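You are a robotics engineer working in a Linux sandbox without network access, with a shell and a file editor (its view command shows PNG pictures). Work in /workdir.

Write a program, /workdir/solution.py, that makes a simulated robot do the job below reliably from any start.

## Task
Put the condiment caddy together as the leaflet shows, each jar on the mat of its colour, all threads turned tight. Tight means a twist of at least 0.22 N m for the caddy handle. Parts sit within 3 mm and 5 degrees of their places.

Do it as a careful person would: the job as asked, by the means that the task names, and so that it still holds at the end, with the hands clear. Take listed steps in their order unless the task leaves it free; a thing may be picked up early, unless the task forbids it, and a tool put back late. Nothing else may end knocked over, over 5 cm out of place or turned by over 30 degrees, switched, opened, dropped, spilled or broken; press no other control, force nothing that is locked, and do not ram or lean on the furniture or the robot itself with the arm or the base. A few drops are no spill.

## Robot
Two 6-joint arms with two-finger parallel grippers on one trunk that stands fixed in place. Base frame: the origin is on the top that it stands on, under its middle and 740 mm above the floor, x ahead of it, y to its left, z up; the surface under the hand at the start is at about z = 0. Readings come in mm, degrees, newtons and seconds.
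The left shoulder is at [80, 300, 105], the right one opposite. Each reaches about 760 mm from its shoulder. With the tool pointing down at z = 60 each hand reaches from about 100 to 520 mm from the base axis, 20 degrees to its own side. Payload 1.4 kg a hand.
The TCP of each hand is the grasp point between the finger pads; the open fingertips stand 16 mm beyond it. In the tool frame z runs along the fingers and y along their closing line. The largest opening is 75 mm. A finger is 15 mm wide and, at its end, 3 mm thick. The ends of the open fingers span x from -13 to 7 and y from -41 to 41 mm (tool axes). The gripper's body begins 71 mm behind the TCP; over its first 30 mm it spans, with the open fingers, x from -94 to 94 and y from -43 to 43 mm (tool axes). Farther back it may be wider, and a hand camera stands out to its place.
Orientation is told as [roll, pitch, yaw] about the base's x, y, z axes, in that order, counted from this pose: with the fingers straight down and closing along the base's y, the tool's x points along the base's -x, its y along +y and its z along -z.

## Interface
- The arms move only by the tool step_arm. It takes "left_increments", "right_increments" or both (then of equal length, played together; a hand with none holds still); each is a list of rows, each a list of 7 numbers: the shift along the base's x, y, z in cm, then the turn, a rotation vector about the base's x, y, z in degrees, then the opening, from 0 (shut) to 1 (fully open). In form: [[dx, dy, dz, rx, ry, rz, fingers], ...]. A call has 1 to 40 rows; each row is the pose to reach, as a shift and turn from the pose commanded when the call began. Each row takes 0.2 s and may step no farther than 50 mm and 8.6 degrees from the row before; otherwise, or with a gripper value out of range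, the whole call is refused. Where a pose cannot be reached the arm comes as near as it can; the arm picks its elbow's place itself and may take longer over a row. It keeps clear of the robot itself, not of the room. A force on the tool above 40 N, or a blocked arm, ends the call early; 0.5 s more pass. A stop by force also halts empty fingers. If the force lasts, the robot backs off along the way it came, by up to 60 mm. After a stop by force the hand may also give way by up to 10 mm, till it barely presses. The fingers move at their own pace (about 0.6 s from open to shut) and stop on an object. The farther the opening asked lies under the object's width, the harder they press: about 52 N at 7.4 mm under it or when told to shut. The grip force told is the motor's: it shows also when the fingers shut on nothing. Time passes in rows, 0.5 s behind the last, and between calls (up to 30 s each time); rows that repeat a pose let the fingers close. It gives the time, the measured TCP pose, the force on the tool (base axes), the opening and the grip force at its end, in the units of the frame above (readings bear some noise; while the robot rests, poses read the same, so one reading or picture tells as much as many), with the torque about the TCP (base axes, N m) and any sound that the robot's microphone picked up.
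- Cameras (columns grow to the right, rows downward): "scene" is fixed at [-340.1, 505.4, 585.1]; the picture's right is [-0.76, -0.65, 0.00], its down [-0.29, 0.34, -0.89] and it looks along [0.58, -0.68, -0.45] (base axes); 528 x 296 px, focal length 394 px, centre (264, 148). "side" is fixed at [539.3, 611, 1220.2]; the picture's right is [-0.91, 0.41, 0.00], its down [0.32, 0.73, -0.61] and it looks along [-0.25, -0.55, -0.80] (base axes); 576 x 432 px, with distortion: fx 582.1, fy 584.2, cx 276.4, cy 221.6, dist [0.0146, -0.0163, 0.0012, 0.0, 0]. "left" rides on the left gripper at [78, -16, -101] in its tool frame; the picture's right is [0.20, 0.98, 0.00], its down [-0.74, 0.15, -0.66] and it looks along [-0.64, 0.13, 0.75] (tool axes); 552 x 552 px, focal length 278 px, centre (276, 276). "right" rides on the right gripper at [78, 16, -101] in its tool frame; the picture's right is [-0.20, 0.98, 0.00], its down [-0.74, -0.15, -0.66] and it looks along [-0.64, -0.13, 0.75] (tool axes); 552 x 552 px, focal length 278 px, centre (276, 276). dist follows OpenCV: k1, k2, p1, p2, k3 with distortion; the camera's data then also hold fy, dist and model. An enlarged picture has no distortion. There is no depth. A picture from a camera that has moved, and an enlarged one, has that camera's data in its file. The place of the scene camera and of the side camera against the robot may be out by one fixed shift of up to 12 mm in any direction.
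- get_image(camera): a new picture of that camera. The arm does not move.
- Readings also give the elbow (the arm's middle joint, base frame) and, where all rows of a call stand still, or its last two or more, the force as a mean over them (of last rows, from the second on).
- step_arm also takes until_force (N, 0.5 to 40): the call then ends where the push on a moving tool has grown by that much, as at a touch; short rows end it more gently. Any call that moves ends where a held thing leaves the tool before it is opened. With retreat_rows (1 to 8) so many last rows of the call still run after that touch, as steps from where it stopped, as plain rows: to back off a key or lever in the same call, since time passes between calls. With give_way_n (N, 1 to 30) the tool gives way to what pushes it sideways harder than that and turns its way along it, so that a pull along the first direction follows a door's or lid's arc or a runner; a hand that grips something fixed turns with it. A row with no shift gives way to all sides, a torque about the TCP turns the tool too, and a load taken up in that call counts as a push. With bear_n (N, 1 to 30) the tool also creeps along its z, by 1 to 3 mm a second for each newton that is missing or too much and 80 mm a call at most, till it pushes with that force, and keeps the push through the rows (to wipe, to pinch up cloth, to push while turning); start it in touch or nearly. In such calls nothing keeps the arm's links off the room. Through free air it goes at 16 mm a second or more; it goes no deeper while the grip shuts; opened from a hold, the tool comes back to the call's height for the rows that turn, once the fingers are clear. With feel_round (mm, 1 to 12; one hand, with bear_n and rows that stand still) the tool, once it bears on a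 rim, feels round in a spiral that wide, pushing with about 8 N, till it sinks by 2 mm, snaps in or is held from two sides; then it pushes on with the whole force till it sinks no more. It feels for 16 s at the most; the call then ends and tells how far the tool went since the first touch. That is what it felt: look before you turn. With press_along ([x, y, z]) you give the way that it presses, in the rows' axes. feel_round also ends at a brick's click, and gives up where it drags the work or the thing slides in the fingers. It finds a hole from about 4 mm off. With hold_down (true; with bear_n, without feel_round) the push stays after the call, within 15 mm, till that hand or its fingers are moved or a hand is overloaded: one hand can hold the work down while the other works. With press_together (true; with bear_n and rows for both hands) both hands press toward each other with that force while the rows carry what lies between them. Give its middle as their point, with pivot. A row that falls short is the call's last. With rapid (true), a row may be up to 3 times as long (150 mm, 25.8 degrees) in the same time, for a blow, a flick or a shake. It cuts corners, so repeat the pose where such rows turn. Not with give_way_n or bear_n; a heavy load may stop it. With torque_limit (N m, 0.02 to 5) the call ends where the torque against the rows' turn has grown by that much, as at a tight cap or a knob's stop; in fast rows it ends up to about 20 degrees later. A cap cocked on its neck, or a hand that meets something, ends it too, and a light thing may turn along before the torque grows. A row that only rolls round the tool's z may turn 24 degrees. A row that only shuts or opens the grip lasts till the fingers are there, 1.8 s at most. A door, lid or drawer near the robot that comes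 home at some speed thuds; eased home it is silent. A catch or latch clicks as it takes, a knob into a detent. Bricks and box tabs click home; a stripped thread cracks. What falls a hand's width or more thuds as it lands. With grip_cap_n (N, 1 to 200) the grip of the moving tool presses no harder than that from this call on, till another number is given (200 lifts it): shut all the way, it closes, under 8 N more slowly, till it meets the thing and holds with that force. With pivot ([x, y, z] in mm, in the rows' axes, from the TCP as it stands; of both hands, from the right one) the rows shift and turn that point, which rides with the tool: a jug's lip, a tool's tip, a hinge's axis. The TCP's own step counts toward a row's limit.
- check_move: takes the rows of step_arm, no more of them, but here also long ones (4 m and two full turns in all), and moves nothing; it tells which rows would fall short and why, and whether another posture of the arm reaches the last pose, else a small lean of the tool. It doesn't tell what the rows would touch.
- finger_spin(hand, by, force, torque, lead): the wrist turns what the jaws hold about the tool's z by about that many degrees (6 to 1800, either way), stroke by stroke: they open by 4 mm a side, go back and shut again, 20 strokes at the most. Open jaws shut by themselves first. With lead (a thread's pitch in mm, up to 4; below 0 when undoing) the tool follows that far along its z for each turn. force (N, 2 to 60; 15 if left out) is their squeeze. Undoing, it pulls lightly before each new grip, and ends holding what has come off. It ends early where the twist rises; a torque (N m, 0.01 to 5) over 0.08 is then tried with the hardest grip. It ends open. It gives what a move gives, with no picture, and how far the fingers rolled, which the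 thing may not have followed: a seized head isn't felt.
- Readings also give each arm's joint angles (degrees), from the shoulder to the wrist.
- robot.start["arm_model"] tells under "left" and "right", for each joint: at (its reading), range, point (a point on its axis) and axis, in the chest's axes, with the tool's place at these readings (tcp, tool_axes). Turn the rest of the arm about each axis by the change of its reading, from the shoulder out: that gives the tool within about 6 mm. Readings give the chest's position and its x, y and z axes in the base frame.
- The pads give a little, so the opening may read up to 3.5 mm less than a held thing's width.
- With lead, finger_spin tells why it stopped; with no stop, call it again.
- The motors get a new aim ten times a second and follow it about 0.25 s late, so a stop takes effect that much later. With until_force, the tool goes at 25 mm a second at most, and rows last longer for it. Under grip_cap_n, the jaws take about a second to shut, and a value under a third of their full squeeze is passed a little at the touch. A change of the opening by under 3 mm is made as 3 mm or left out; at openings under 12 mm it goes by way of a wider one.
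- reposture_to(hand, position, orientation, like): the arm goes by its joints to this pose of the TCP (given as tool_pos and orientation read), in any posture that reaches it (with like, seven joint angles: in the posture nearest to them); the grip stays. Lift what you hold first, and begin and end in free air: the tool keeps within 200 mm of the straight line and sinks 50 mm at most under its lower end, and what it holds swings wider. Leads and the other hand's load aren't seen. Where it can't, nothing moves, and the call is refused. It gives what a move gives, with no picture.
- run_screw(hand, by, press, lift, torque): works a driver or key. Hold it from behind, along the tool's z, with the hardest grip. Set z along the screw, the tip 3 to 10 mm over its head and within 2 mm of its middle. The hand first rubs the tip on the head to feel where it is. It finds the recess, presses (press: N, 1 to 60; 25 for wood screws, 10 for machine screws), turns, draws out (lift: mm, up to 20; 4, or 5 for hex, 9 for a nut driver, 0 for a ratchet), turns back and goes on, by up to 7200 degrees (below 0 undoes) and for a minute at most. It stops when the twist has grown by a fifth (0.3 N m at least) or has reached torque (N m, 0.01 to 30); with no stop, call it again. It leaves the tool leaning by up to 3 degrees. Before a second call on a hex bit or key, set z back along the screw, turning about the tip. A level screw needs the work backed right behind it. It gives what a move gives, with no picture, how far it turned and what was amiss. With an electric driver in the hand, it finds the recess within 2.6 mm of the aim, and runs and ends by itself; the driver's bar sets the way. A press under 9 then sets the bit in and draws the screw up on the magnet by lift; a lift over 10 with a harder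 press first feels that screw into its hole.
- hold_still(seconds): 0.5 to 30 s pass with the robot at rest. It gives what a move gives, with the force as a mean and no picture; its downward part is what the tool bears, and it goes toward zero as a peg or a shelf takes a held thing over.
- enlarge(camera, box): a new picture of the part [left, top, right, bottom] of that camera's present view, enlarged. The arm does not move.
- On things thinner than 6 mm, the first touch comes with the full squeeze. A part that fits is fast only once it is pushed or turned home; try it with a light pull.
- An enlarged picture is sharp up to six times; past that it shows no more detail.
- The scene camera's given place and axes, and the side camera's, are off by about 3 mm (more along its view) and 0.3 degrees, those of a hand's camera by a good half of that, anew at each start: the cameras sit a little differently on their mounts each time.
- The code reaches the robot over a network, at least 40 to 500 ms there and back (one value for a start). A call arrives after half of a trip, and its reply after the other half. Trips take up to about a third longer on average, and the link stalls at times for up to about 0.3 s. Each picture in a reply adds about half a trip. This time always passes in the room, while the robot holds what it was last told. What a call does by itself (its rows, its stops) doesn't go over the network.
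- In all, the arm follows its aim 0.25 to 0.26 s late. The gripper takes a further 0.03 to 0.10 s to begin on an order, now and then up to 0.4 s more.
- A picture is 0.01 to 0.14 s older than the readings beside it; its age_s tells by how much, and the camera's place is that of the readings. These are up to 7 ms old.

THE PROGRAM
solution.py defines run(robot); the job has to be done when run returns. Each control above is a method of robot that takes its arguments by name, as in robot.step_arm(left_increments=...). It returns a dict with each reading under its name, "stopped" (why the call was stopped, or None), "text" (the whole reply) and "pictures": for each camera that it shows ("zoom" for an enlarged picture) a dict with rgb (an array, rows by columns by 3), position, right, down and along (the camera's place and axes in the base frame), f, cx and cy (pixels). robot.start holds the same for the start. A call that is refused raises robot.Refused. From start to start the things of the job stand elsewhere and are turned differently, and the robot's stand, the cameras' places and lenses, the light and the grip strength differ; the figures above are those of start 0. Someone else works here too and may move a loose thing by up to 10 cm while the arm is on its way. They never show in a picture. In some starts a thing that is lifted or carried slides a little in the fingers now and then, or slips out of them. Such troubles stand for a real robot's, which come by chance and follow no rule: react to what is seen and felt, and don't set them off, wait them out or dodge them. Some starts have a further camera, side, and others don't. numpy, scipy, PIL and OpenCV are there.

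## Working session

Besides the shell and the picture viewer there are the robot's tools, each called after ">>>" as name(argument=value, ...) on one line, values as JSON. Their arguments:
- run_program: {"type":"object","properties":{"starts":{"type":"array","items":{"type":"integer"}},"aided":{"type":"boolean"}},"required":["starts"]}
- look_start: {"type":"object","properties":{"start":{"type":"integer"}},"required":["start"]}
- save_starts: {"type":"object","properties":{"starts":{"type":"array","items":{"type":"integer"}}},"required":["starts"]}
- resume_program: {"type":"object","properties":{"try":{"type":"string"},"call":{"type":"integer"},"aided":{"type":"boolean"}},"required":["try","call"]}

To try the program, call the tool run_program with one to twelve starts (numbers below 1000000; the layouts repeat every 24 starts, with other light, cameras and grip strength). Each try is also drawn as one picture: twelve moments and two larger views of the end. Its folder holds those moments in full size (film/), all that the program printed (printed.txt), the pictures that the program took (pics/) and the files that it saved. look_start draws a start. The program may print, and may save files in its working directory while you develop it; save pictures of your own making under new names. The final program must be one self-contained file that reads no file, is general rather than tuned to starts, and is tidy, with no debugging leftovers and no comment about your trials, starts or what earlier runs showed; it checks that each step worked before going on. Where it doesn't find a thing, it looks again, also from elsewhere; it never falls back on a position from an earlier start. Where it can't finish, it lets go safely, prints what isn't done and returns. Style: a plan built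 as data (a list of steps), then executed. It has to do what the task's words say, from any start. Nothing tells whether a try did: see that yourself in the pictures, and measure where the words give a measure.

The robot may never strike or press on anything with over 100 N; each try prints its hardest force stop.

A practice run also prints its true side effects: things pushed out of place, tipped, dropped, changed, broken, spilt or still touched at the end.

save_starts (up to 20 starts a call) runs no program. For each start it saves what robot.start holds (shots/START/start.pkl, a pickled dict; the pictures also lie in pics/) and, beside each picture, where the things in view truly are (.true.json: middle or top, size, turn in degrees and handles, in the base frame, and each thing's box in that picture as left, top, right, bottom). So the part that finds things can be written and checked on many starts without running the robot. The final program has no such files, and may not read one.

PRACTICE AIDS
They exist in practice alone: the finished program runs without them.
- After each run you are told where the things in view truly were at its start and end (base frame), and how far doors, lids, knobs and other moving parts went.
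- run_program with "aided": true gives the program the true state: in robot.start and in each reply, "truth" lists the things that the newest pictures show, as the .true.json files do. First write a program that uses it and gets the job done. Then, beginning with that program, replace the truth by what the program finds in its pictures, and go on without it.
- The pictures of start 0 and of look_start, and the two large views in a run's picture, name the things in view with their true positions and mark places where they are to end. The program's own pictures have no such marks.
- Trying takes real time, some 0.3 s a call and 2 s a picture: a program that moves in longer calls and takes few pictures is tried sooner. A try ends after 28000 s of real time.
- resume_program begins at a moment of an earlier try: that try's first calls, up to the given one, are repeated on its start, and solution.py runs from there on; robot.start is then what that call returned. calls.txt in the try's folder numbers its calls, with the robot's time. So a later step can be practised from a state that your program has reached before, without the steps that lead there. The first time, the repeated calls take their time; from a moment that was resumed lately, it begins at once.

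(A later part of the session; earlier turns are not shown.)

```bash
cd /workdir; cat src/a_geometry.py src/b_things.py src/d_arm.py
```

```text
"""Assemble the condiment caddy as its leaflet shows.

The hand cameras survey the table, both arms are calibrated on the caddy's base, and then PLAN is
carried out step by step.  Every part is located by fitting its edges in a picture: before it is
taken, while it is held and after it has been put down.  Units are mm, degrees and newtons.
"""
import collections
import contextlib
import functools
import itertools
import math
from dataclasses import dataclass, replace

import cv2
import numpy as np
from scipy import fft
from scipy.optimize import least_squares
from scipy.spatial import ConvexHull

# ---------------------------------------------------------------- poses (4 x 4 matrices)

X, Y, Z = np.eye(3)
FINGERS_DOWN = np.diag([-1.0, 1.0, -1.0, 1.0])


class Trouble(Exception):
    """An action did not work out."""


def shift(x, y=None, z=None):
    x, y, z = x if y is None else (x, y, z)
    return np.array([[1.0, 0, 0, x], [0, 1.0, 0, y], [0, 0, 1.0, z], [0, 0, 0, 1.0]])


def turn(axis, degrees=1.0):
    """A turn about an axis, by so many degrees times the axis' length."""
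    x, y, z = axis.tolist()
    length = math.hypot(x, y, z) or 1e-12
    x, y, z, angle = x / length, y / length, z / length, math.radians(degrees * length)
    c, s, v = math.cos(angle), math.sin(angle), 1 - math.cos(angle)
    return np.array([[c + x * x * v, x * y * v - z * s, x * z * v + y * s, 0.0],
                     [x * y * v + z * s, c + y * y * v, y * z * v - x * s, 0.0],
                     [x * z * v - y * s, y * z * v + x * s, c + z * z * v, 0.0], [0.0, 0.0, 0.0, 1.0]])


def nudge(six):
    """The pose that a shift and a rotation vector describe."""
    T = turn(six[3:])
    T[:3, 3] = six[:3]
    return T


def rotation_vector(R):
    axis = np.array([R[2, 1] - R[1, 2], R[0, 2] - R[2, 0], R[1, 0] - R[0, 1]]) / 2
    sine = np.linalg.norm(axis)
    return axis * math.degrees(math.atan2(sine, (R.trace() - 1) / 2)) / max(sine, 1e-12)


def as_six(T):
    return np.concatenate([T[:3, 3], rotation_vector(T[:3, :3])])


def inverse(T):
    return np.linalg.inv(T)


def carried(T, points):
    return np.asarray(points, float) @ T[:3, :3].T + T[:3, 3]


def step_between(A, B):
    """Shift and rotation vector, in the base's axes, that lead from pose A to pose B."""
    return np.concatenate([B[:3, 3] - A[:3, 3], rotation_vector(B[:3, :3] @ A[:3, :3].T)])


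def stepped(T, six):
    """The pose that a shift and a turn about its own origin, both in the base's axes, make of T."""
    result = turn(six[3:]) @ T
    result[:3, 3] = T[:3, 3] + six[:3]
    return result


def line(A, B, count):
    """Poses on the straight way from A (left out) to B."""
    six = step_between(A, B)
    return [stepped(A, six * k / count) for k in range(1, count + 1)]


def raised(T, height):
    return shift(0, 0, height) @ T


def swung(T, centre, degrees):
    """A pose turned about the upright axis through a point."""
    return shift(centre) @ turn(Z, degrees) @ shift(-centre) @ T


def standing(x, y, z=0.0, yaw=0.0):
    return shift(x, y, z) @ turn(Z, yaw)


def tool_pose(point, yaw, tilt):
    """Tool at a point, its camera looking toward yaw, its fingers tilted forward from straight down."""
    return shift(point) @ turn(Z, yaw) @ turn(Y, -tilt) @ FINGERS_DOWN


def heading(vector):
    return math.degrees(math.atan2(vector[1], vector[0]))


def lean(T):
    return math.degrees(math.acos(np.clip(T[2, 2], -1, 1)))


def wrapped(angle, period=360):
    return (angle + period / 2) % period - period / 2


def apart(A, B):
    """Level distance between two poses."""
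    return math.hypot(*(A[:2, 3] - B[:2, 3]))


def unit(vectors):
    return vectors / np.maximum(np.linalg.norm(vectors, axis=-1, keepdims=True), 1e-9)


# ---------------------------------------------------------------- the arms' build

SIDES = {"left": 1, "right": -1}
SHOULDER_OUT, UPPER_ARM, FOREARM, ELBOW_ZERO, WRIST = 20.0, 264.0, 252.2, 13.76, 73.94
WRIST_TO_TCP = np.array([44.0, 0.0, 166.4])
JOINT_LOW = np.array([-140.0, -70.0, 25.0, -88.0, -88.0, -118.0])
JOINT_HIGH = np.array([140.0, 110.0, 170.0, 88.0, 88.0, 118.0])
FULL_OPENING = 75.0
HOME = np.array([0.0, 25.0, 76.0, 80.0, 0.0, 0.0])


def arm_root(side):
    return np.array([60.0, 300.0 * side, 105.2])


def slack(q):
    """How far the joints are from the ends of their ranges."""
    return np.minimum(q - JOINT_LOW, JOINT_HIGH - q).min()


def forward(side, q):
    """Tool pose for the joints: swing, shoulder, elbow, wrist pitch, wrist yaw, roll."""
    upper, fore, wrist = np.radians([q[1], q[1] + q[2] - ELBOW_ZERO, q[1] + q[2] + q[3]])
    out = SHOULDER_OUT + UPPER_ARM * math.sin(upper) + FOREARM * math.sin(fore) + WRIST * math.sin(wrist)
    up = UPPER_ARM * math.cos(upper) + FOREARM * math.cos(fore) + WRIST * math.cos(wrist)
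    return (shift(arm_root(side)) @ turn(Z, q[0]) @ shift(out, 0, up) @ turn(Y, math.degrees(wrist))
            @ turn(X, q[4]) @ turn(Z, q[5]) @ shift(WRIST_TO_TCP))


def backward(side, T):
    """Joints for a tool pose, or None where the arm is too short."""
    centre = T[:3, 3] - T[:3, :3] @ WRIST_TO_TCP - arm_root(side)
    swing = heading(centre)
    R = turn(Z, -swing)[:3, :3] @ T[:3, :3]
    pitch = math.atan2(R[0, 2], R[2, 2])
    out = math.hypot(centre[0], centre[1]) - SHOULDER_OUT - WRIST * math.sin(pitch)
    up = centre[2] - WRIST * math.cos(pitch)
    cosine = (out ** 2 + up ** 2 - UPPER_ARM ** 2 - FOREARM ** 2) / (2 * UPPER_ARM * FOREARM)
    if abs(cosine) > 1:
        return None
    bend = math.acos(cosine)
    shoulder = math.atan2(out, up) - math.atan2(FOREARM * math.sin(bend), UPPER_ARM + FOREARM * cosine)
    q = np.degrees([0, shoulder, bend, pitch - shoulder - bend, -math.asin(R[1, 2]), math.atan2(R[1, 0], R[1, 1])])
    return wrapped(q + [swing, 0, ELBOW_ZERO, -ELBOW_ZERO, 0, 0])


# An arm's errors: joint zeros (6), sag per N m (3), shift (3) and tilt (2) of its foot, seat of its camera (6).
ERROR_MEAN = np.r_[0, 0.2, -0.15, 0, 0, 0, 0.04, 0.04, 0.2, 0, 0, -4, 0, -0.6, np.zeros(6)]
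ERROR_SPREAD = np.r_[0.5, 0.35, 0.3, 3, 2.5, 3, 0.01, 0.04, 0.07, 15, 10, 5, 0.2, 0.35, 1.2, 1.2, 1.2, 0.15, 0.15, 0.15]


def joint_errors(errors, q):
    """How far the joints truly are from their readings: by their zeros, and by the torque of the arm's weight."""
    wrist = 1.3 * math.sin(math.radians(q[1] + q[2] + q[3]))
    elbow = wrist + 4.8 * math.sin(math.radians(q[1] + q[2] - ELBOW_ZERO))
    shoulder = elbow + 8.1 * math.sin(math.radians(q[1]))
    return errors[:6] + [0, errors[6] * shoulder, errors[7] * elbow, errors[8] * wrist, 0, 0]


def foot_error(side, errors):
    return shift(arm_root(side)) @ nudge(np.r_[errors[9:14], 0]) @ shift(-arm_root(side))


def true_tool(side, errors, q):
    return foot_error(side, errors) @ forward(side, q + joint_errors(errors, q))


# ---------------------------------------------------------------- what the things look like

TABLE, STONE, WOOD, BRASS = (152, 126, 82), (107, 109, 102), (138, 102, 72), (155, 122, 56)
GOLD, DARK, WHITE, STEEL, GLASS = (190, 166, 98), (42, 33, 24), (220, 218, 207), (130, 127, 120), (120, 112, 100)
WALNUT = (98, 64, 42)
MATS = {"green": ((-44, 44), (104, 174, 72)), "brown": ((44, 44), (155, 103, 62)),
        "red": ((-44, -44), (196, 68, 54)), "white": ((44, -44), WHITE)}
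CONTENTS = {"green": (144, 164, 84), "brown": (128, 84, 58), "red": (165, 64, 51), "white": (220, 217, 200)}
SIDE_SOCKETS = [(82, 0), (0, 82), (0, -82), (-82, 0)]
CORNER_SOCKETS = [(82, 82), (82, -82), (-82, 82), (-82, -82)]
RACK_HOLES = [shift(-90 + 42 * k, y, 8) for y in (24, -24) for k in range(4)]
BASE_TOP, ROD_TOP, PLATE_SEAT, PLATE_TOP, RACK_TOP = 22.0, 83.0, 48.0, 7.0, 28.0
PILLAR_LENGTH, BOWL_DEPTH = 44, 5.5


class Solid:
    """A convex piece of a thing.  Without a colour it is an obstacle that pictures do not show."""

    def __init__(self, corners, colour=None, bores=()):
        self.corners, self.colour, self.bores = np.array(corners, float), colour, bores
        self.planes = np.unique(ConvexHull(self.corners).equations.round(5), axis=0)
        self.middle = (self.corners.min(0) + self.corners.max(0)) / 2
        self.half = self.corners.max(0) - self.middle
        self.flat = self.half[2] < 0.5
        self.radius = np.linalg.norm(self.corners - self.middle, axis=1).max()

    def distance(self, points):
        return (points @ self.planes[:, :3].T + self.planes[:, 3]).max(-1)

    def hit(self, eye, rays):
        """How far each ray from the eye goes before it meets the piece."""
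        depth = np.full(len(rays), np.inf)
        offset = self.middle - eye
        near = np.flatnonzero(offset @ offset - (rays @ offset) ** 2 < self.radius ** 2)
        rays = rays[near]
        speed = rays @ self.planes[:, :3].T + 1e-12
        reach = -(self.planes[:, :3] @ eye + self.planes[:, 3]) / speed
        enter = np.where(speed < 0, reach, 0).max(1)
        leave = np.where(speed > 0, reach, 1e5).min(1)
        met = enter < leave
        for x, y, radius in self.bores:
            ends = eye[:2] + rays[:, :2] * np.array([enter, leave])[..., None]
            met &= np.linalg.norm(ends - (x, y), axis=-1).max(0) > radius
        depth[near[met]] = enter[met]
        return depth


def shaded(colour):
    return tuple(int(0.7 * part) for part in colour)


def circle(radius, z, at=(0, 0), count=32):
    angles = np.arange(count) * 2 * math.pi / count
    return np.c_[at[0] + radius * np.cos(angles), at[1] + radius * np.sin(angles), np.full(count, z)]


def lathe(colour, *profile, at=(0, 0)):
    """A round piece, given by (radius, height) pairs."""
    return Solid(np.concatenate([circle(radius, z, at) for radius, z in profile]), colour)


def spot(colour, radius, z, at):
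    return lathe(colour, (radius, z - 0.1), (radius, z), at=at)


def block(colour, xs, ys, zs, bores=()):
    return Solid(list(itertools.product(xs, ys, zs)), colour, bores)


def capsule(start, end, radius):
    ball = radius * 1.1 * unit(np.array([p for p in itertools.product((-1, 0, 1), repeat=3) if any(p)]))
    return Solid(np.r_[ball + start, ball + end])


ROUND = 15


def turned(span, step, rest=np.eye(4)):
    return [turn(Z, yaw) @ rest for yaw in range(0, span, step)]


def fallen(middle, height, angle=90.0):
    """The pose of a thing that has toppled by an angle, with a point of its axis at a height over the origin."""
    return shift(0, 0, height) @ turn(Y, angle) @ shift(0, 0, -middle)


@dataclass(eq=False)
class Kind:
    """A sort of thing."""
    name: str
    solids: list
    rests: dict         # the poses in which it can rest on the table, by the height at which they show best
    grip: float = 0.0   # how far down on it the fingertips reach
    width: float = 0.0  # how wide it is there
    spin: int = ROUND   # a turn by this angle about its axis changes nothing
    faces: tuple = (0,)  # the yaws from which it sits well in the fingers
    faint: float = 0.3  # a close picture that fits no better than this does not show it
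    sure: float = 0.4   # with more evidence than this it is certainly there
    waists: tuple = ()  # where along its axis it can be gripped when it lies, and its width there; the best first
    on_side: list = None  # its pieces when it lies, if it looks different then


UPRIGHT = [np.eye(4)]
BASE = Kind("base", [
    block(STONE, (-100, 100), (-100, 100), (0, BASE_TOP)),
    *[spot(colour, 29.1, BASE_TOP + 0.3, at) for at, colour in MATS.values()],
    *[spot(GOLD, 9.6, BASE_TOP + 0.2, at) for at in SIDE_SOCKETS + CORNER_SOCKETS],
    *[spot(DARK, 6.45, BASE_TOP + 0.3, at) for at in SIDE_SOCKETS + CORNER_SOCKETS],
    lathe(BRASS, (4, BASE_TOP), (4, ROD_TOP))], {BASE_TOP: turned(360, 10)}, spin=360, faint=0.5)
PLATE = Kind("ring plate", [
    block(WOOD, (-94.3, 94.3), (-94.3, 94.3), (0, PLATE_TOP),
          [(*at, 27.45) for at, _ in MATS.values()] + [(*at, 6.5) for at in SIDE_SOCKETS + CORNER_SOCKETS]),
    lathe(GOLD, (11.5, PLATE_TOP), (11.5, 23))], {PLATE_TOP: turned(90, 6)}, 9, 23, 90, (0, 22.5, 45, 67.5), 0.4, 0.5)
RACK = Kind("rack", [
    block(WOOD, (-112, 112), (-42, 42), (0, RACK_TOP)), spot(DARK, 13, RACK_TOP + 0.1, (88, 0)),
    *[spot(DARK, 7, RACK_TOP + 0.1, hole[:2, 3]) for hole in RACK_HOLES]], {RACK_TOP: turned(360, 6)}, spin=360)
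LEAFLET = Kind("leaflet", [Solid([(x, y, z) for y in (-210, 210) for x, z in ((-100, 0), (0, 280), (100, 0))], WHITE)],
               {0: turned(78, 6, turn(Z, -36))}, spin=180)
PILLAR = Kind("pillar", [
    lathe(BRASS, (3.5, 0), (5, 2.5), (5, 9)), lathe(BRASS, (9, 9), (9, 35)), lathe(BRASS, (5, 35), (5, 41.5), (3.5, 44))],
    {20: UPRIGHT, 10: turned(180, 15, fallen(22, 9))}, 15, 18, faint=0.58, sure=0.58, waists=((27, 18), (32, 18)))
LID = Kind("lid", [
    lathe(None, (18, 0), (26.5, 6.5), (26.5, 8.7)), lathe(WHITE, (26.5, 8.7), (8, 14)),
    lathe(WOOD, (6, 14), (8, 17), (8, 28), (6, 30))],
    {12: UPRIGHT, 19: turned(360, 30, fallen(8.7, 19, 134))}, 16, 16, faint=0.45, sure=0.52, waists=((7.5, 53),))
JARS = {name: Kind(name + " jar", [lathe(GLASS, (26.2, 0.7), (26.2, 22)), lathe(shaded(colour), (23.3, 22), (23.3, 53.9)),
                                   spot(colour, 23.3, 54, (0, 0)), lathe(None, (26, 0), (26, 70))],
                   {50: UPRIGHT, 30: turned(360, 15, fallen(35, 26))}, 43, 52, waists=((55, 52), (35, 52), (15, 52)),
                   on_side=[lathe(colour, (23.3, 4), (23.3, 54)), lathe(None, (26, 0), (26, 70))])
        for name, colour in CONTENTS.items()}
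HANDLE = Kind("handle", [
    lathe(BRASS, (11.5, 0), (11.5, 18), (6, 26)), lathe(BRASS, (6, 26), (6, 88)),
    lathe(WOOD, (14, 88), (17, 91), (17, 111), (14, 114))],
    {14: turned(360, 10, fallen(57, 14.9, 86.6)), 110: UPRIGHT}, 88, 34, waists=((100, 34), (57, 12), (10, 23)))
SPOON = Kind("spoon", [
    lathe(WALNUT, (3.5, 0), (5, 2), (5, 83), (3.5, 85)),
    Solid([(10.8 * x, y, 105 + 15.5 * z) for size, y in ((1, -1), (0.85, 2), (0.5, 4.5)) for x, z, _ in circle(size, 0, count=20)],
          STEEL)], {5: turned(360, 10, fallen(60, 5) @ turn(Z, 90))}, 88, 22, 360, (90, 270),
    waists=((68, 10), (40, 10), (12, 10)))
TRUNK = Kind("trunk", [lathe(None, (52, 0), (50, 110)), capsule((0, 0, 100), (-100, 0, 700), 30),
                       *[block(None, (24, 100), (y - 102, y + 102), (0, 12)) for y in (-300, 300)]], {})
FOOT = Kind("arm's foot", [lathe(None, (48, -105), (48, 35))], {})


@dataclass(eq=False)
class Thing:
    kind: Kind
    pose: np.ndarray

    def pieces(self):
        solids = self.kind.on_side if self.kind.on_side and not self.upright() else self.kind.solids
        return [(self.pose, solid) for solid in solids]

    def corners(self):
        return carried(self.pose, np.concatenate([solid.corners for solid in self.kind.solids]))

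    def middle(self):
        return (self.corners().min(0) + self.corners().max(0)) / 2

    def underside(self):
        return self.corners()[:, 2].min()

    def upright(self):
        return lean(self.pose) < 45


FEET = {side: Thing(FOOT, shift(arm_root(side))) for side in SIDES.values()}
BODY = [Thing(TRUNK, np.eye(4)), *FEET.values()]


@functools.lru_cache(None)
def hand_solids(width, side):
    """Fingers, palm, wrist and camera, in the tool's frame."""
    section = [(16, -5, 7, 3), (-9, -25, 7, 10), (-35, -45, 8, 17), (-54, -95, 7, 23)]
    fingers = [Solid([(x, sign * (width / 2 + y), z) for z, back, front, thick in pair
                      for x in (back, front) for y in (0, thick)])
               for sign in (-1, 1) for pair in zip(section, section[1:])]
    return (*fingers, block(None, (-92, 0), (-44, 44), (-86, -58)), lathe(None, (30, -170), (30, -86), at=(-44, 0)),
            block(None, (64, 100), (-16 * side - 16, -16 * side + 16), (-130, -98)))


# ---------------------------------------------------------------- one arm with its camera

FRICTION_LAG = np.array([0.2, 0.2, 0.26, 0.26, 0.14, 0.14])
GENTLE, BEARING = 12.0, 5.0
SHORT, STICKING = 3.5, 8.0
EMPTY = 2.5


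class Arm:
    """Poses that go in and out are true ones; joints are as the motors read them."""

    def __init__(self, robot, name):
        self.robot, self.name, self.side = robot, name, SIDES[name]
        self.errors = ERROR_MEAN.copy()
        self.drag = np.zeros(6)
        self.load = None
        self.hold = np.eye(4)
        self.failures = []
        self.read(robot.start)
        self.opening = self.width

    def read(self, reply):
        roll, pitch, yaw = reply[self.name + "_orientation"]
        self.reading = (shift(reply[self.name + "_tool_pos"]) @ turn(Z, yaw) @ turn(Y, pitch) @ turn(X, roll)
                        @ FINGERS_DOWN)
        q = backward(self.side, self.reading)
        self.q = self.q if q is None else q
        self.width = reply[self.name + "_grip_width"]
        self.force = np.array(reply[self.name + "_contact_force"])
        self.fell_short = "out of reach" in reply["text"]
        if self.load:
            self.load.pose = self.tool @ self.hold

    def tool_at(self, q):
        return true_tool(self.side, self.errors, q)

    @property
    def tool(self):
        return self.tool_at(self.q)

    def solve(self, T, margin=1.0):
        """Joints that bring the tool to a pose, or None if they are not within their ranges."""
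        q = backward(self.side, inverse(foot_error(self.side, self.errors)) @ T)
        if q is None:
            return None
        q = q - joint_errors(self.errors, q)
        return q if slack(q) > margin else None

    def solve_leaning(self, T, most=30, margin=2.0):
        """Like solve, but the fingers may lean away from the arm's foot, which lets the hand go higher."""
        away = heading(T[:3, 3] - T[:3, :3] @ WRIST_TO_TCP - arm_root(self.side))
        leaning = np.r_[0, 0, 0, -turn(Z, away)[:3, 1]]
        for extra in range(0, most + 1, 2):
            q = self.solve(stepped(T, extra * leaning), margin)
            if q is not None:
                return q
        return None

    def play(self, joints, openings=None, **options):
        """Run through postures, one a row.  Returns whether a stop that was asked for has ended that early."""
        openings = [self.opening] * len(joints) if openings is None else openings
        origin, drag, aims = self.reading, self.drag, []
        for before, q in zip([self.q, *joints], joints):
            drag = np.clip(drag + 0.7 * (q - before), -FRICTION_LAG, FRICTION_LAG)
            aims.append(q + drag - self.drag)
        self.drag = drag
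        for first in range(0, len(joints), 40):
            poses = [forward(self.side, q) for q in aims[first:first + 40]]
            rows = [[*(step_between(origin, T) * [0.1, 0.1, 0.1, 1, 1, 1]).tolist(), float(opening) / FULL_OPENING]
                    for T, opening in zip(poses, openings[first:])]
            try:
                reply = self.robot.step_arm(**{self.name + "_increments": rows}, **options)
            except self.robot.Refused as refusal:
                raise Trouble(f"the {self.name} arm refused a move: {refusal}")
            self.read(reply)
            self.opening = rows[-1][6] * FULL_OPENING
            if reply["stopped"] and options:
                return True
            if reply["stopped"]:
                raise Trouble(f"the {self.name} arm was stopped: {reply['stopped']}")
            if self.fell_short:
                break
            origin = poses[-1]
        return False

    def sweep(self, postures, pace=40.0, **options):
        """Go through postures, easing in and out, at up to pace mm a row."""
        way = np.array([self.q, *postures])
        fine = np.concatenate([way[:1]] + [np.linspace(a, b, 9)[1:] for a, b in zip(way, way[1:])])
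        poses = [forward(self.side, q) for q in fine]
        steps = np.array([step_between(A, B) for A, B in zip(poses, poses[1:])])
        rows = np.maximum(np.linalg.norm(steps[:, :3], axis=1) / pace, np.linalg.norm(steps[:, 3:], axis=1) / 7.5)
        rows = np.r_[0, np.cumsum(rows + 1e-6)]
        k = np.arange(1, math.ceil(rows[-1]) + 3)
        marks = np.cumsum(np.minimum(np.minimum(k, k[::-1]), 3))
        marks = marks * rows[-1] / marks[-1]
        return self.play(np.array([np.interp(marks, rows, joint) for joint in fine.T]).T, **options)

    def through(self, poses):
        """The postures for some poses, leaning a little where there is no other way."""
        postures = [self.solve_leaning(T, 8, 0.3) for T in poses]
        if any(q is None for q in postures):
            raise Trouble(f"the {self.name} arm cannot reach a pose on its way")
        return postures

    def slide(self, goal, pace=12.0, **options):
        return self.sweep(self.through(line(self.tool, goal, 4)), pace, **options)

    def held_down(self):
        """Try the thing in the hand with a light pull."""
        height = self.tool[2, 3]
        self.slide(raised(self.tool, 12), 4)
        return self.tool[2, 3] < height + 3

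    def glide(self, poses):
        """Go through those of some poses that can be reached, leaning where need be."""
        postures = [q for q in map(self.solve_leaning, poses) if q is not None]
        if postures:
            self.sweep(postures, 15)

    def rise(self, height):
        self.glide([raised(self.tool, part) for part in np.linspace(0, height, 5)[1:]])

    def lower(self, goal, press=0.0):
        """Go down to a pose, and aim `press` below it.  Returns how far short of the pose the tool stays."""
        for _ in range(2):
            touched = self.slide(raised(goal, -press), 5, until_force=GENTLE)
            short = self.tool[2, 3] - goal[2, 3]
            if touched or self.force[2] > BEARING or not SHORT < short < STICKING:
                break
        return short

    def settle(self, goal, within=0.7):
        """Correct what the joints' friction leaves over."""
        for _ in range(4):
            if np.linalg.norm(step_between(self.tool, goal)[:3] * [1, 1, 0.4]) < within:
                return
            self.play(self.through([goal]) * 2)

    def grip(self, opening):
        self.play([self.q] * 2, [min(opening, FULL_OPENING)] * 2)
        self.drag = self.drag / 2

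    def look(self):
        return View(self, self.robot.get_image(camera=self.name)["pictures"][self.name])
```

```bash
cd /workdir; cat src/e_survey.py src/f_planning.py
```

```text
# ---------------------------------------------------------------- calibration

def base_in(view, guess=None):
    """The base as a single picture shows it, or None.  Without a guess the whole picture is searched."""
    for pose in itertools.islice(sightings([view], BASE, BASE_TOP, [], least=0.42), 1) if guess is None else [guess]:
        result = fit([view], Thing(BASE, pose), spread=ANYHOW, reaches=(12, 8, 5, 3, 2), frame=pose @ shift(0, 0, BASE_TOP))
        if result.quality > 0.6 and view.outline(Thing(BASE, result.pose)).share > 0.35:
            return result
    return None


def calibrate(arms, records):
    """Choose the arms' errors so that all pictures put the base in one place, and return that place.

    A record is a view, the base's top as its camera sees it, and the weights of that measurement.
    """
    count = len(ERROR_MEAN)

    def errors_of(arm, values):
        return ERROR_MEAN + ERROR_SPREAD * values[count * arms.index(arm):][:count]

    def misses(values):
        top = inverse(standing(*values[-3:-1], BASE_TOP, values[-1]))
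        seen = [weights @ as_six(top @ view.camera_with(errors_of(view.arm, values)) @ relative)
                for view, relative, weights in records]
        at_home = [step_between(forward(arm.side, HOME), true_tool(arm.side, errors_of(arm, values), HOME))[:3] / 4
                   for arm in arms]
        return np.r_[values[:-3], np.ravel(at_home), np.ravel([six / (1 + six @ six / 30) ** 0.25 for six in seen])]

    first = records[0][0].camera @ records[0][1]
    start = np.r_[np.ravel([(arm.errors - ERROR_MEAN) / ERROR_SPREAD for arm in arms]), first[:2, 3], heading(first[:, 0])]
    values = least_squares(misses, start, method="lm", ftol=1e-5).x
    for arm in arms:
        arm.errors = errors_of(arm, values)
    return standing(*values[-3:-1], 0, values[-1])


def base_record(view, result):
    scatter = np.linalg.inv(result.information) / 9 + np.diag([0.4, 0.4, 0.4, 0.1, 0.1, 0.1]) ** 2
    return (view, inverse(view.camera) @ result.pose @ shift(0, 0, BASE_TOP),
            np.linalg.inv(np.linalg.cholesky(scatter)))


# ---------------------------------------------------------------- finding the parts

POSSIBLE = 0.25
SCATTER = np.r_[np.zeros((1, 6)), np.random.default_rng(0).normal(size=(1200, 6)) * [12, 12, 10, 14, 14, 14]]


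def best_views(views, thing, others, count):
    """The pictures that show a thing best."""
    corners = thing.corners()[::3]
    worth = [view.shows(corners).mean() ** 2 / np.linalg.norm(view.local(corners.mean(0))) for view in views]
    ranked = [views[k] for k in np.argsort(worth)[::-1][:count + 2] if worth[k] > 0]
    return [view for view in ranked if len(view.outline(thing, others).points) >= 12][:count]


def in_hole(thing):
    return thing.kind is SPOON and lean(thing.pose) < 12


def leeway(thing):
    """By about how much a thing at rest may differ from the pose that it is thought to have."""
    return np.array([1, 1, 0.3, 1.5, 1.5, 0.3]) if in_hole(thing) else ON_TABLE


def overlapping(thing, others):
    """Whether a thing would be where another one is; sockets, holes and the hollow leaflet do not count."""
    def inside(a, b):
        points = np.concatenate([(solid.corners * 0.8 + solid.middle * 0.2)[::3] for solid in a.kind.solids]
                                + [[solid.middle for solid in a.kind.solids]])
        points = carried(inverse(b.pose) @ a.pose, points)
        return any(solid.distance(points).min() < -0.5 for solid in b.kind.solids)

    def lodged(a):
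        return in_hole(a) or a.upright() and a.pose[2, 3] > 6

    return any(inside(thing, other) or inside(other, thing) for other in others
               if other.kind is thing.kind or not (lodged(thing) or lodged(other) or other.kind is LEAFLET))


def plausible(thing, others, gap=5):
    """Whether a thing could rest there, but for a gap: on the table or on something, and inside nothing."""
    if thing.underside() < -gap or overlapping(thing, others):
        return False
    points = carried(thing.pose, skin_of(tuple(thing.kind.solids)))
    return thing.underside() < gap or Obstacles([each for each in others if each.kind is not LEAFLET]).distance(points) < gap


def homed_in(views, thing, others):
    """The best pose round a thing's, however it leans and points, picked from ever closer scatters of poses."""
    angles = (0,) if thing.upright() else range(0, 360, 45 if thing.kind is LID else 180)
    trials = [Thing(thing.kind, swung(thing.pose, thing.middle(), angle)) for angle in angles]
    for size, reach in ((1, 3.5), (0.7, 3), (0.4, 2.5), (0.2, 2)):
        scans = [scan(views, each, others, shift(each.middle()), size * SCATTER, reach) for each in trials]
        trials = [Thing(thing.kind, max(scans, key=lambda pair: pair[0])[1])]
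    return fit(views, trials[0], others, ASKEW, frame=shift(trials[0].middle())).pose


def evidence(views, thing, others):
    """How clearly pictures show a thing, from 0 to 0.8.  Each of its materials has to show; what is hidden counts against it."""
    colours = [GLASS if thing.kind in JARS.values() else solid.colour for _, solid in thing.pieces() if solid.colour]
    shown, expected = collections.Counter(), collections.Counter()
    for view in views:
        seen = Thing(thing.kind, fit([view], thing, others, np.minimum(leeway(thing), 1.5), (3, 2)).pose)
        outline = view.outline(seen, others)
        for owner in view.outline(seen).owners:
            expected[colours[owner]] += 0.25
        if len(outline.points):
            edges, clearness = view.edges(outline, seen.pose, 2)
            near = np.linalg.norm(edges - view.pixels(carried(seen.pose, outline.points)), axis=1) < 1.6
            for owner, mark in zip(outline.owners, clearness * near):
                shown[colours[owner]] += mark
                expected[colours[owner]] += 1
    shares = [(shown[colour] + 0.5) / (count + 2) for colour, count in expected.items()]
    return float(np.prod(shares) ** (1 / len(shares))) if shares else 0.0


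def rightly_filled(views, jar):
    """Whether more of a jar's contents, glints aside, shows its own colour than another jar's or the table's."""
    heights = (40, 52) if jar.upright() else (15, 29, 43)
    points = carried(jar.pose, np.concatenate([circle(16, z, count=12) for z in heights]))
    seen = np.concatenate([sample(view.tone, view.pixels(points)[None])[0] for view in views])
    seen = seen if jar.upright() else seen[seen[:, 0] <= np.median(seen[:, 0])]
    votes = np.linalg.norm(seen[:, None] - tone([*CONTENTS.values(), TABLE]), axis=2).argmin(1)
    return np.bincount(votes).argmax() == list(JARS.values()).index(jar.kind)


def mouth_first(views, jar):
    """A lying jar's contents look the same from both ends; its mouth is where the empty glass glints."""
    def glint(pose):
        glass = carried(pose, np.concatenate([circle(25, z, count=48) for z in range(60, 72, 2)]))
        marks = []
        for view in views:
            free = view.shows(glass) & (trace(jar.pieces()[:1], view.camera[:3, 3], unit(glass - view.camera[:3, 3]))[0] < 0)
            marks += list(np.abs(sample(cv2.Laplacian(view.tone[..., 0], cv2.CV_32F), view.pixels(glass)[None]))[0, free])
        return np.mean(marks or [0])

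    return max(jar.pose, jar.pose @ shift(0, 0, 58) @ turn(X, 180), key=glint)


def examined(views, guess, others, askew):
    """A mark for a guess, and the thing as it fits the pictures: in the guessed attitude or, if askew, in any."""
    kind, views = guess.kind, best_views(views, guess, others, 5)
    jar, best = kind in JARS.values(), (0.0, guess)
    if not views or jar and not rightly_filled(views, guess):
        return best
    poses = [fit(views, guess, others, leeway(guess), (40, 20, 10, 5, 3) if kind is LEAFLET else (6, 4, 3, 2)).pose]
    if askew and in_hole(guess):
        poses += [fit(views, Thing(kind, guess.pose @ T), others, SPUN, (6, 4, 3, 2)).pose for T in turned(360, 30)]
    elif askew and len(views) > 1 and not jar:
        poses.append(homed_in(views, guess, others))
    for thing in (Thing(kind, pose) for pose in poses):
        weight = len(views) / (len(views) + 0.3)
        if jar and not thing.upright():
            thing.pose, weight = mouth_first(views, thing), 0.85 * weight
        if plausible(thing, others) and (not jar or rightly_filled(views, thing)):
            mark = weight * evidence(views, thing, others)
            best = (mark, thing) if mark > best[0] * 1.1 else best
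    return best


def candidates(views, guesses, known, askew=False):
    """The things that some guesses lead to, best first, each with its mark."""
    marked = [examined(views, guess, known, askew) for guess in guesses if not overlapping(guess, known)]
    return sorted((pair for pair in marked if pair[0] > POSSIBLE), key=lambda pair: -pair[0])


# ---------------------------------------------------------------- keeping clear

FAR = 30.0
TIGHT = 1.0
ABOVE_PARTS = 85.0
LINK = 35.0
KEEP_OUT = 72.0


@functools.lru_cache(None)
def skin(solid):
    """Points spread over a piece's surface."""
    spacing = 5 if solid.radius < 30 else 10
    points = [solid.corners]
    for a, b, c in solid.corners[ConvexHull(solid.corners).simplices]:
        count = int(max(np.linalg.norm([b - a, c - a, c - b], axis=1)) / spacing * 1.5) + 1
        shares = np.array([(i, j) for i in range(count + 1) for j in range(count + 1 - i)]) / count
        points.append(a + shares @ [b - a, c - a])
    points = np.concatenate(points)
    return points[np.unique((points / spacing).round(), axis=0, return_index=True)[1]]


@functools.lru_cache(None)
def skin_of(solids):
    return np.concatenate([skin(solid) for solid in solids if not solid.flat])


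def links(arm, q):
    """The shoulder, the elbow and the two wrist joints."""
    angles = np.radians([90, q[1], q[1] + q[2] - ELBOW_ZERO, q[1] + q[2] + q[3]])
    steps = np.c_[np.sin(angles), 0 * angles, np.cos(angles)] * [[SHOULDER_OUT], [UPPER_ARM], [FOREARM], [WRIST]]
    return carried(shift(arm_root(arm.side)) @ turn(Z, q[0]), np.cumsum(steps, axis=0))


def distance_to_line(points, start, end):
    share = np.clip((points - start) @ (end - start) / np.sum(np.square(end - start)), 0, 1)
    return np.linalg.norm(points - start - np.outer(share, end - start), axis=1).min()


class Obstacles:

    def __init__(self, things, pieces=()):
        pieces = [*pieces, *(piece for thing in things for piece in thing.pieces() if not piece[1].flat)]
        self.pieces = [(inverse(pose), solid) for pose, solid in pieces]
        self.middles = np.array([carried(pose, solid.middle) for pose, solid in pieces])
        self.radii = np.array([solid.radius for _, solid in pieces])

    def distance(self, points, limit=FAR):
        """How near the points come to any of them; the limit at most."""
        middle = (points.min(0) + points.max(0)) / 2
        reach = np.linalg.norm(points - middle, axis=1).max()
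        for k in np.flatnonzero(np.linalg.norm(self.middles - middle, axis=1) < self.radii + reach + limit):
            into, solid = self.pieces[k]
            local = carried(into, points)
            near = np.all(np.abs(local - solid.middle) < solid.half + max(limit, 0), axis=1)
            if near.any():
                limit = min(limit, solid.distance(local[near]).min())
        return limit


class Space:
    """The room that an arm has among some things, with the other arm in a posture."""

    def __init__(self, arm, things, other, posture):
        joints = links(other, posture)
        pieces = [(np.eye(4), capsule(a, b, 48)) for a, b in zip(joints, joints[1:])]
        pieces += [(other.tool_at(posture), solid) for solid in hand_solids(FULL_OPENING, other.side)]
        self.arm = arm
        self.for_hand = Obstacles(things + BODY, pieces)
        self.for_links = Obstacles([thing for thing in things + BODY if thing is not FEET[arm.side]], pieces)

    def clearance(self, q, opening, load=None, hold=None):
        """The narrowest gap that the arm leaves in a posture, and the height of its lowest point."""
        tool = self.arm.tool_at(q)
        solids = hand_solids(round(opening), self.arm.side)
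        fingers, body = carried(tool, skin_of(solids[:-3])), carried(tool, skin_of(solids[-3:]))
        joints = links(self.arm, q)
        bones = np.concatenate([np.linspace(a, b, 8)[2:] for a, b in zip(joints, joints[1:])])
        gap = min(self.for_hand.distance(fingers), self.for_hand.distance(body, FAR + 3) - 3,
                  self.for_links.distance(bones, FAR + LINK) - LINK, distance_to_line(body, *joints[:2]) - LINK - 5)
        lowest = min(fingers[:, 2].min(), body[:, 2].min() - 3)
        if load:
            points = carried(tool @ hold, skin_of(tuple(load.solids)))
            gap, lowest = min(gap, self.for_hand.distance(points)), min(lowest, points[:, 2].min())
        return gap, lowest

    def trespass(self, q, opening):
        """How far the hand comes into the zones round the arms' mounting plates, where the robot may hold it back."""
        hand = carried(self.arm.tool_at(q), skin_of(hand_solids(round(opening), self.arm.side)))
        middles = [arm_root(side) * (1, 1, 0) for side in SIDES.values()]
        return max(KEEP_OUT - min(distance_to_line(hand, middle - 75 * Y, middle + 75 * Y) for middle in middles), 0)


# ---------------------------------------------------------------- ways through the air

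def polar(arm, T):
    """A tool pose as its bearing and distance from the arm's foot, its height, its yaw from that bearing, tilt and roll."""
    offset = T[:3, 3] - arm_root(arm.side)
    yaw, roll = heading(T[:3, 1]) - 90, heading((math.hypot(*T[:2, 1]), T[2, 1]))
    ahead, _, up = T[:3, 2] @ (turn(Z, yaw) @ turn(X, roll))[:3, :3]
    return np.array([heading(offset), math.hypot(*offset[:2]), T[2, 3], wrapped(yaw - heading(offset)),
                     heading((-up, ahead)), roll])


def from_polar(arm, bearing, distance, height, yaw, tilt, roll=0.0):
    x, y, _ = arm_root(arm.side) + distance * turn(Z, bearing)[:3, 0]
    return standing(x, y, height, bearing + yaw) @ turn(X, roll) @ turn(Y, -tilt) @ FINGERS_DOWN


def ways(arm, goal, drawn_in, most_lean):
    """Lists of postures that lead to a goal posture: up, across (drawn in to a distance, if given) and down again."""
    @functools.lru_cache(None)
    def posture(*place):
        return arm.solve_leaning(from_polar(arm, *place), most_lean)

    def lifted(place, height):
        while height > place[2] and posture(*place[:2], height, *place[3:]) is None:
            height -= 10
        return *place[:2], max(height, place[2]), *place[3:]

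    ends = [tuple(polar(arm, T)) for T in (arm.tool, arm.tool_at(goal))]
    tried = set()
    for height in (0, 130, 170, 210, 250, 290):
        vias = [lifted((end[0], drawn_in, 0, 0, end[4], 0), max(height, 130)) for end in ends] if drawn_in else []
        corners = (ends[0], lifted(ends[0], height), *vias, lifted(ends[1], height), ends[1])
        if corners not in tried:
            tried.add(corners)
            places = [place for a, b in zip(corners, corners[1:])
                      for place in np.linspace(a, b, math.ceil(np.abs(np.subtract(b, a) / [5, 25, 20, 10, 10, 10]).max()) + 1)[1:]]
            postures = [posture(*place) for place in places[:-1]]
            if all(q is not None for q in postures):
                yield postures + [goal]


def route(space, goal):
    """The way to a posture that is shortest for the room that it leaves."""
    arm = space.arm
    load = arm.load and arm.load.kind
    gap_at = functools.partial(space.clearance, opening=max(arm.opening, arm.width), load=load, hold=arm.hold)
    at_ends = min(gap_at(arm.q)[0], gap_at(goal)[0])
    best, best_cost, best_gap = None, math.inf, -math.inf
    families = [ways(arm, goal, drawn_in, 10 if load in JARS.values() else 30) for drawn_in in (None, 330, 240, 170, 120)]
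    for family in [*families, [list(np.linspace(arm.q, goal, 25)[1:])]]:
        if best_gap > min(15.0, at_ends - 1):
            break
        for postures in family:
            cost, narrowest = 0.0, FAR
            for before, q in zip([arm.q] + postures, postures):
                gap, lowest = gap_at(q)
                move = step_between(forward(arm.side, before), forward(arm.side, q))
                exposed = np.linalg.norm(move[:2]) + np.linalg.norm(move[3:]) * 2
                risk = 150 / max(gap, 1) - 150 / FAR + 0.06 * max(ABOVE_PARTS - lowest, 0)
                cost += abs(move[2]) * (0.6 + 0.1 * risk) + exposed * (1 + risk)
                narrowest = min(narrowest, gap)
                if gap < min(4.0, at_ends - 0.5) or lowest < TIGHT or np.abs(q - before).max() > 45 or cost > best_cost:
                    break
            else:
                best, best_cost, best_gap = postures, cost, narrowest
    if best is None:
        raise Trouble(f"the {arm.name} arm finds no clear way")
    return best


# ---------------------------------------------------------------- choosing a grasp

SPARE_OPENING = 13.0
TAKE_RISE = 28.0
SINK = 2.0
CRAMPED = 12.0


@dataclass
class Seat:
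    """A place for a thing, given on a support (None: on the table).  Going in, it passes rims at these heights."""
    support: Thing
    local: np.ndarray
    rims: tuple = (0,)
    spin: int = ROUND
    cranked: bool = False

    @property
    def pose(self):
        return self.support.pose @ self.local if self.support else self.local

    def bears(self, thing):
        x, y, z = (inverse(self.pose) @ thing.pose)[:3, 3]
        return self.support is not None and math.hypot(x, y) < 4 and -7 < z < 3 and lean(thing.pose) < 6

    def turned(self):
        return [replace(self, local=self.local @ T) for T in turned(360, self.spin)]


@dataclass
class Carry:
    """An arm's way to bring a thing, which lies at `take`, to a seat.  `hold` is its pose in the tool's frame."""
    cost: float
    arm: Arm = None
    thing: Thing = None
    hold: np.ndarray = None
    width: float = None
    take: np.ndarray = None
    seat: Seat = None


def opening_for(width):
    return width + min(SPARE_OPENING, width - 3)


def gripping(height, yaw, tilt):
    """How the tool grips an upright thing at the origin, with its fingertips down at a height."""
    tool = tool_pose(height * Z, yaw, tilt) @ shift(0, 0, -8)
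    return raised(tool, height - carried(tool, [(7, 0, 16), (-5, 0, 16)])[:, 2].min())


def grasps(thing, tilts, anyhow):
    """The ways to hold a thing so as to stand it up, or anyhow; each with the width that is gripped and the poses
    that the thing can be said to have."""
    kind, pose = thing.kind, thing.pose
    if thing.upright():
        for tilt, yaw in itertools.product(tilts, kind.faces):
            yield inverse(gripping(kind.grip, yaw, tilt)), kind.width, [pose @ T for T in turned(360, kind.spin)]
        return
    floor = thing.underside() + 1.5 if thing.underside() > 10 else 0.0
    ends = [pose] + [pose @ shift(0, 0, PILLAR_LENGTH) @ turn(X, 180)] * (kind is PILLAR)
    for end, tilt in itertools.product(ends, range(-10, 41, 10)) if anyhow and kind is PILLAR else []:
        yield inverse(shift(thing.middle()) @ gripping(-6, heading(end[:3, 2]) + 90, tilt)) @ pose, PILLAR_LENGTH, [pose]
    waists = kind.waists if anyhow else kind.waists[:1]
    for pose, (height, width), roll in itertools.product(ends, waists, (0, 12, -12, 22, -22)):
        point = carried(pose, height * Z)
        dip = (opening_for(width) / 2 + 3) * math.sin(math.radians(abs(roll)))
        depth = min(point[2] - floor - SINK - dip, 13)
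        for tilt, yaw in itertools.product(range(-35, 56, 5), (0, 180)) if depth + SINK > 2 else []:
            tool = shift(point) @ gripping(-depth, heading(pose[:3, 2]) + yaw, tilt)
            tool = shift(point) @ turn(pose[:3, 2], roll) @ shift(-point) @ tool
            yield inverse(tool) @ pose, width, [pose]


def awkwardness(space, tool, rise):
    """The cost of coming down on a tool pose from `rise` higher, obstacles aside, and the postures that it takes."""
    arm = space.arm
    postures = []
    for solve, height in ((arm.solve, 0), (arm.solve, rise), (arm.solve_leaning, rise + 30)):
        postures.append(solve(raised(tool, height)))
        if postures[-1] is None:
            return math.inf, []
    yaw, tilt, roll = np.abs(polar(arm, tool)[3:])
    margin = min(map(slack, postures[:2]))
    failed = sum(np.linalg.norm(step_between(tool, each)) < 25 for each in arm.failures)
    stretch = max(60 - postures[0][2], 0) / 8
    return yaw / 60 + (tilt / 25) ** 2 + roll / 12 + stretch + max(5 - margin, 0) + 3 * failed, postures


def best_stance(space, tools, opening, rise, bound=math.inf):
    """The cost and the number of the easiest of some tool poses; the cost is infinite if none stays under a bound."""
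    best = (math.inf, 0)
    for (cost, postures), number in sorted(zip((awkwardness(space, tool, rise) for tool in tools), itertools.count()),
                                           key=lambda entry: entry[0][0]):
        if cost >= bound:
            break
        gaps, heights = zip(*(space.clearance(q, opening) for q in postures))
        if min(gaps + heights) >= TIGHT:
            cost += 20 / min(gaps) - 20 / FAR + space.trespass(postures[0], opening) / 2
            if cost < bound:
                bound, best = cost, (cost, number)
    return best


def free_arc(space, tool, centre, opening):
    """From which angle to which the tool can swing round an upright axis."""
    def free(angle):
        q = space.arm.solve(swung(tool, centre, angle), 3)
        return q is not None and space.clearance(q, opening)[0] > 3

    return [[0, *itertools.takewhile(free, range(step, 25 * step, step))][-1] for step in (-5, 5)]


def best_seating(space, hold, width, seat, bound=math.inf):
    """The cost of putting a held thing on a seat, and that seat turned the easiest way."""
    seats, opening = seat.turned(), width + SPARE_OPENING
    tools = [each.pose @ inverse(hold) for each in seats]
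    cost, number = best_stance(space, tools, opening, seat.rims[0] + 8, bound)
    if seat.cranked and cost < bound:
        low, high = free_arc(space, tools[number], seat.pose[:3, 3], opening)
        cost += CRAMPED * (high - low < 90 and not low <= wrapped(-number * seat.spin) <= high)
    return cost, seats[number]


def best_carry(space, thing, seat, tilts, bound=math.inf):
    """An arm's easiest way to bring a thing to a seat; its cost is infinite if none stays under a bound."""
    best = Carry(math.inf)
    for hold, width, poses in grasps(thing, tilts, lean(seat.pose) > 45):
        cost, number = best_stance(space, [pose @ inverse(hold) for pose in poses], opening_for(width), TAKE_RISE, bound)
        if cost < bound and Obstacles([Thing(thing.kind, hold)]).distance(skin_of(hand_solids(width + 6, 0)), 1) > 0:
            more, turned_seat = best_seating(space, hold, width, seat, bound - cost)
            if cost + more < bound:
                bound = cost + more
                best = Carry(bound, space.arm, thing, hold, width, poses[number], turned_seat)
    return best
```

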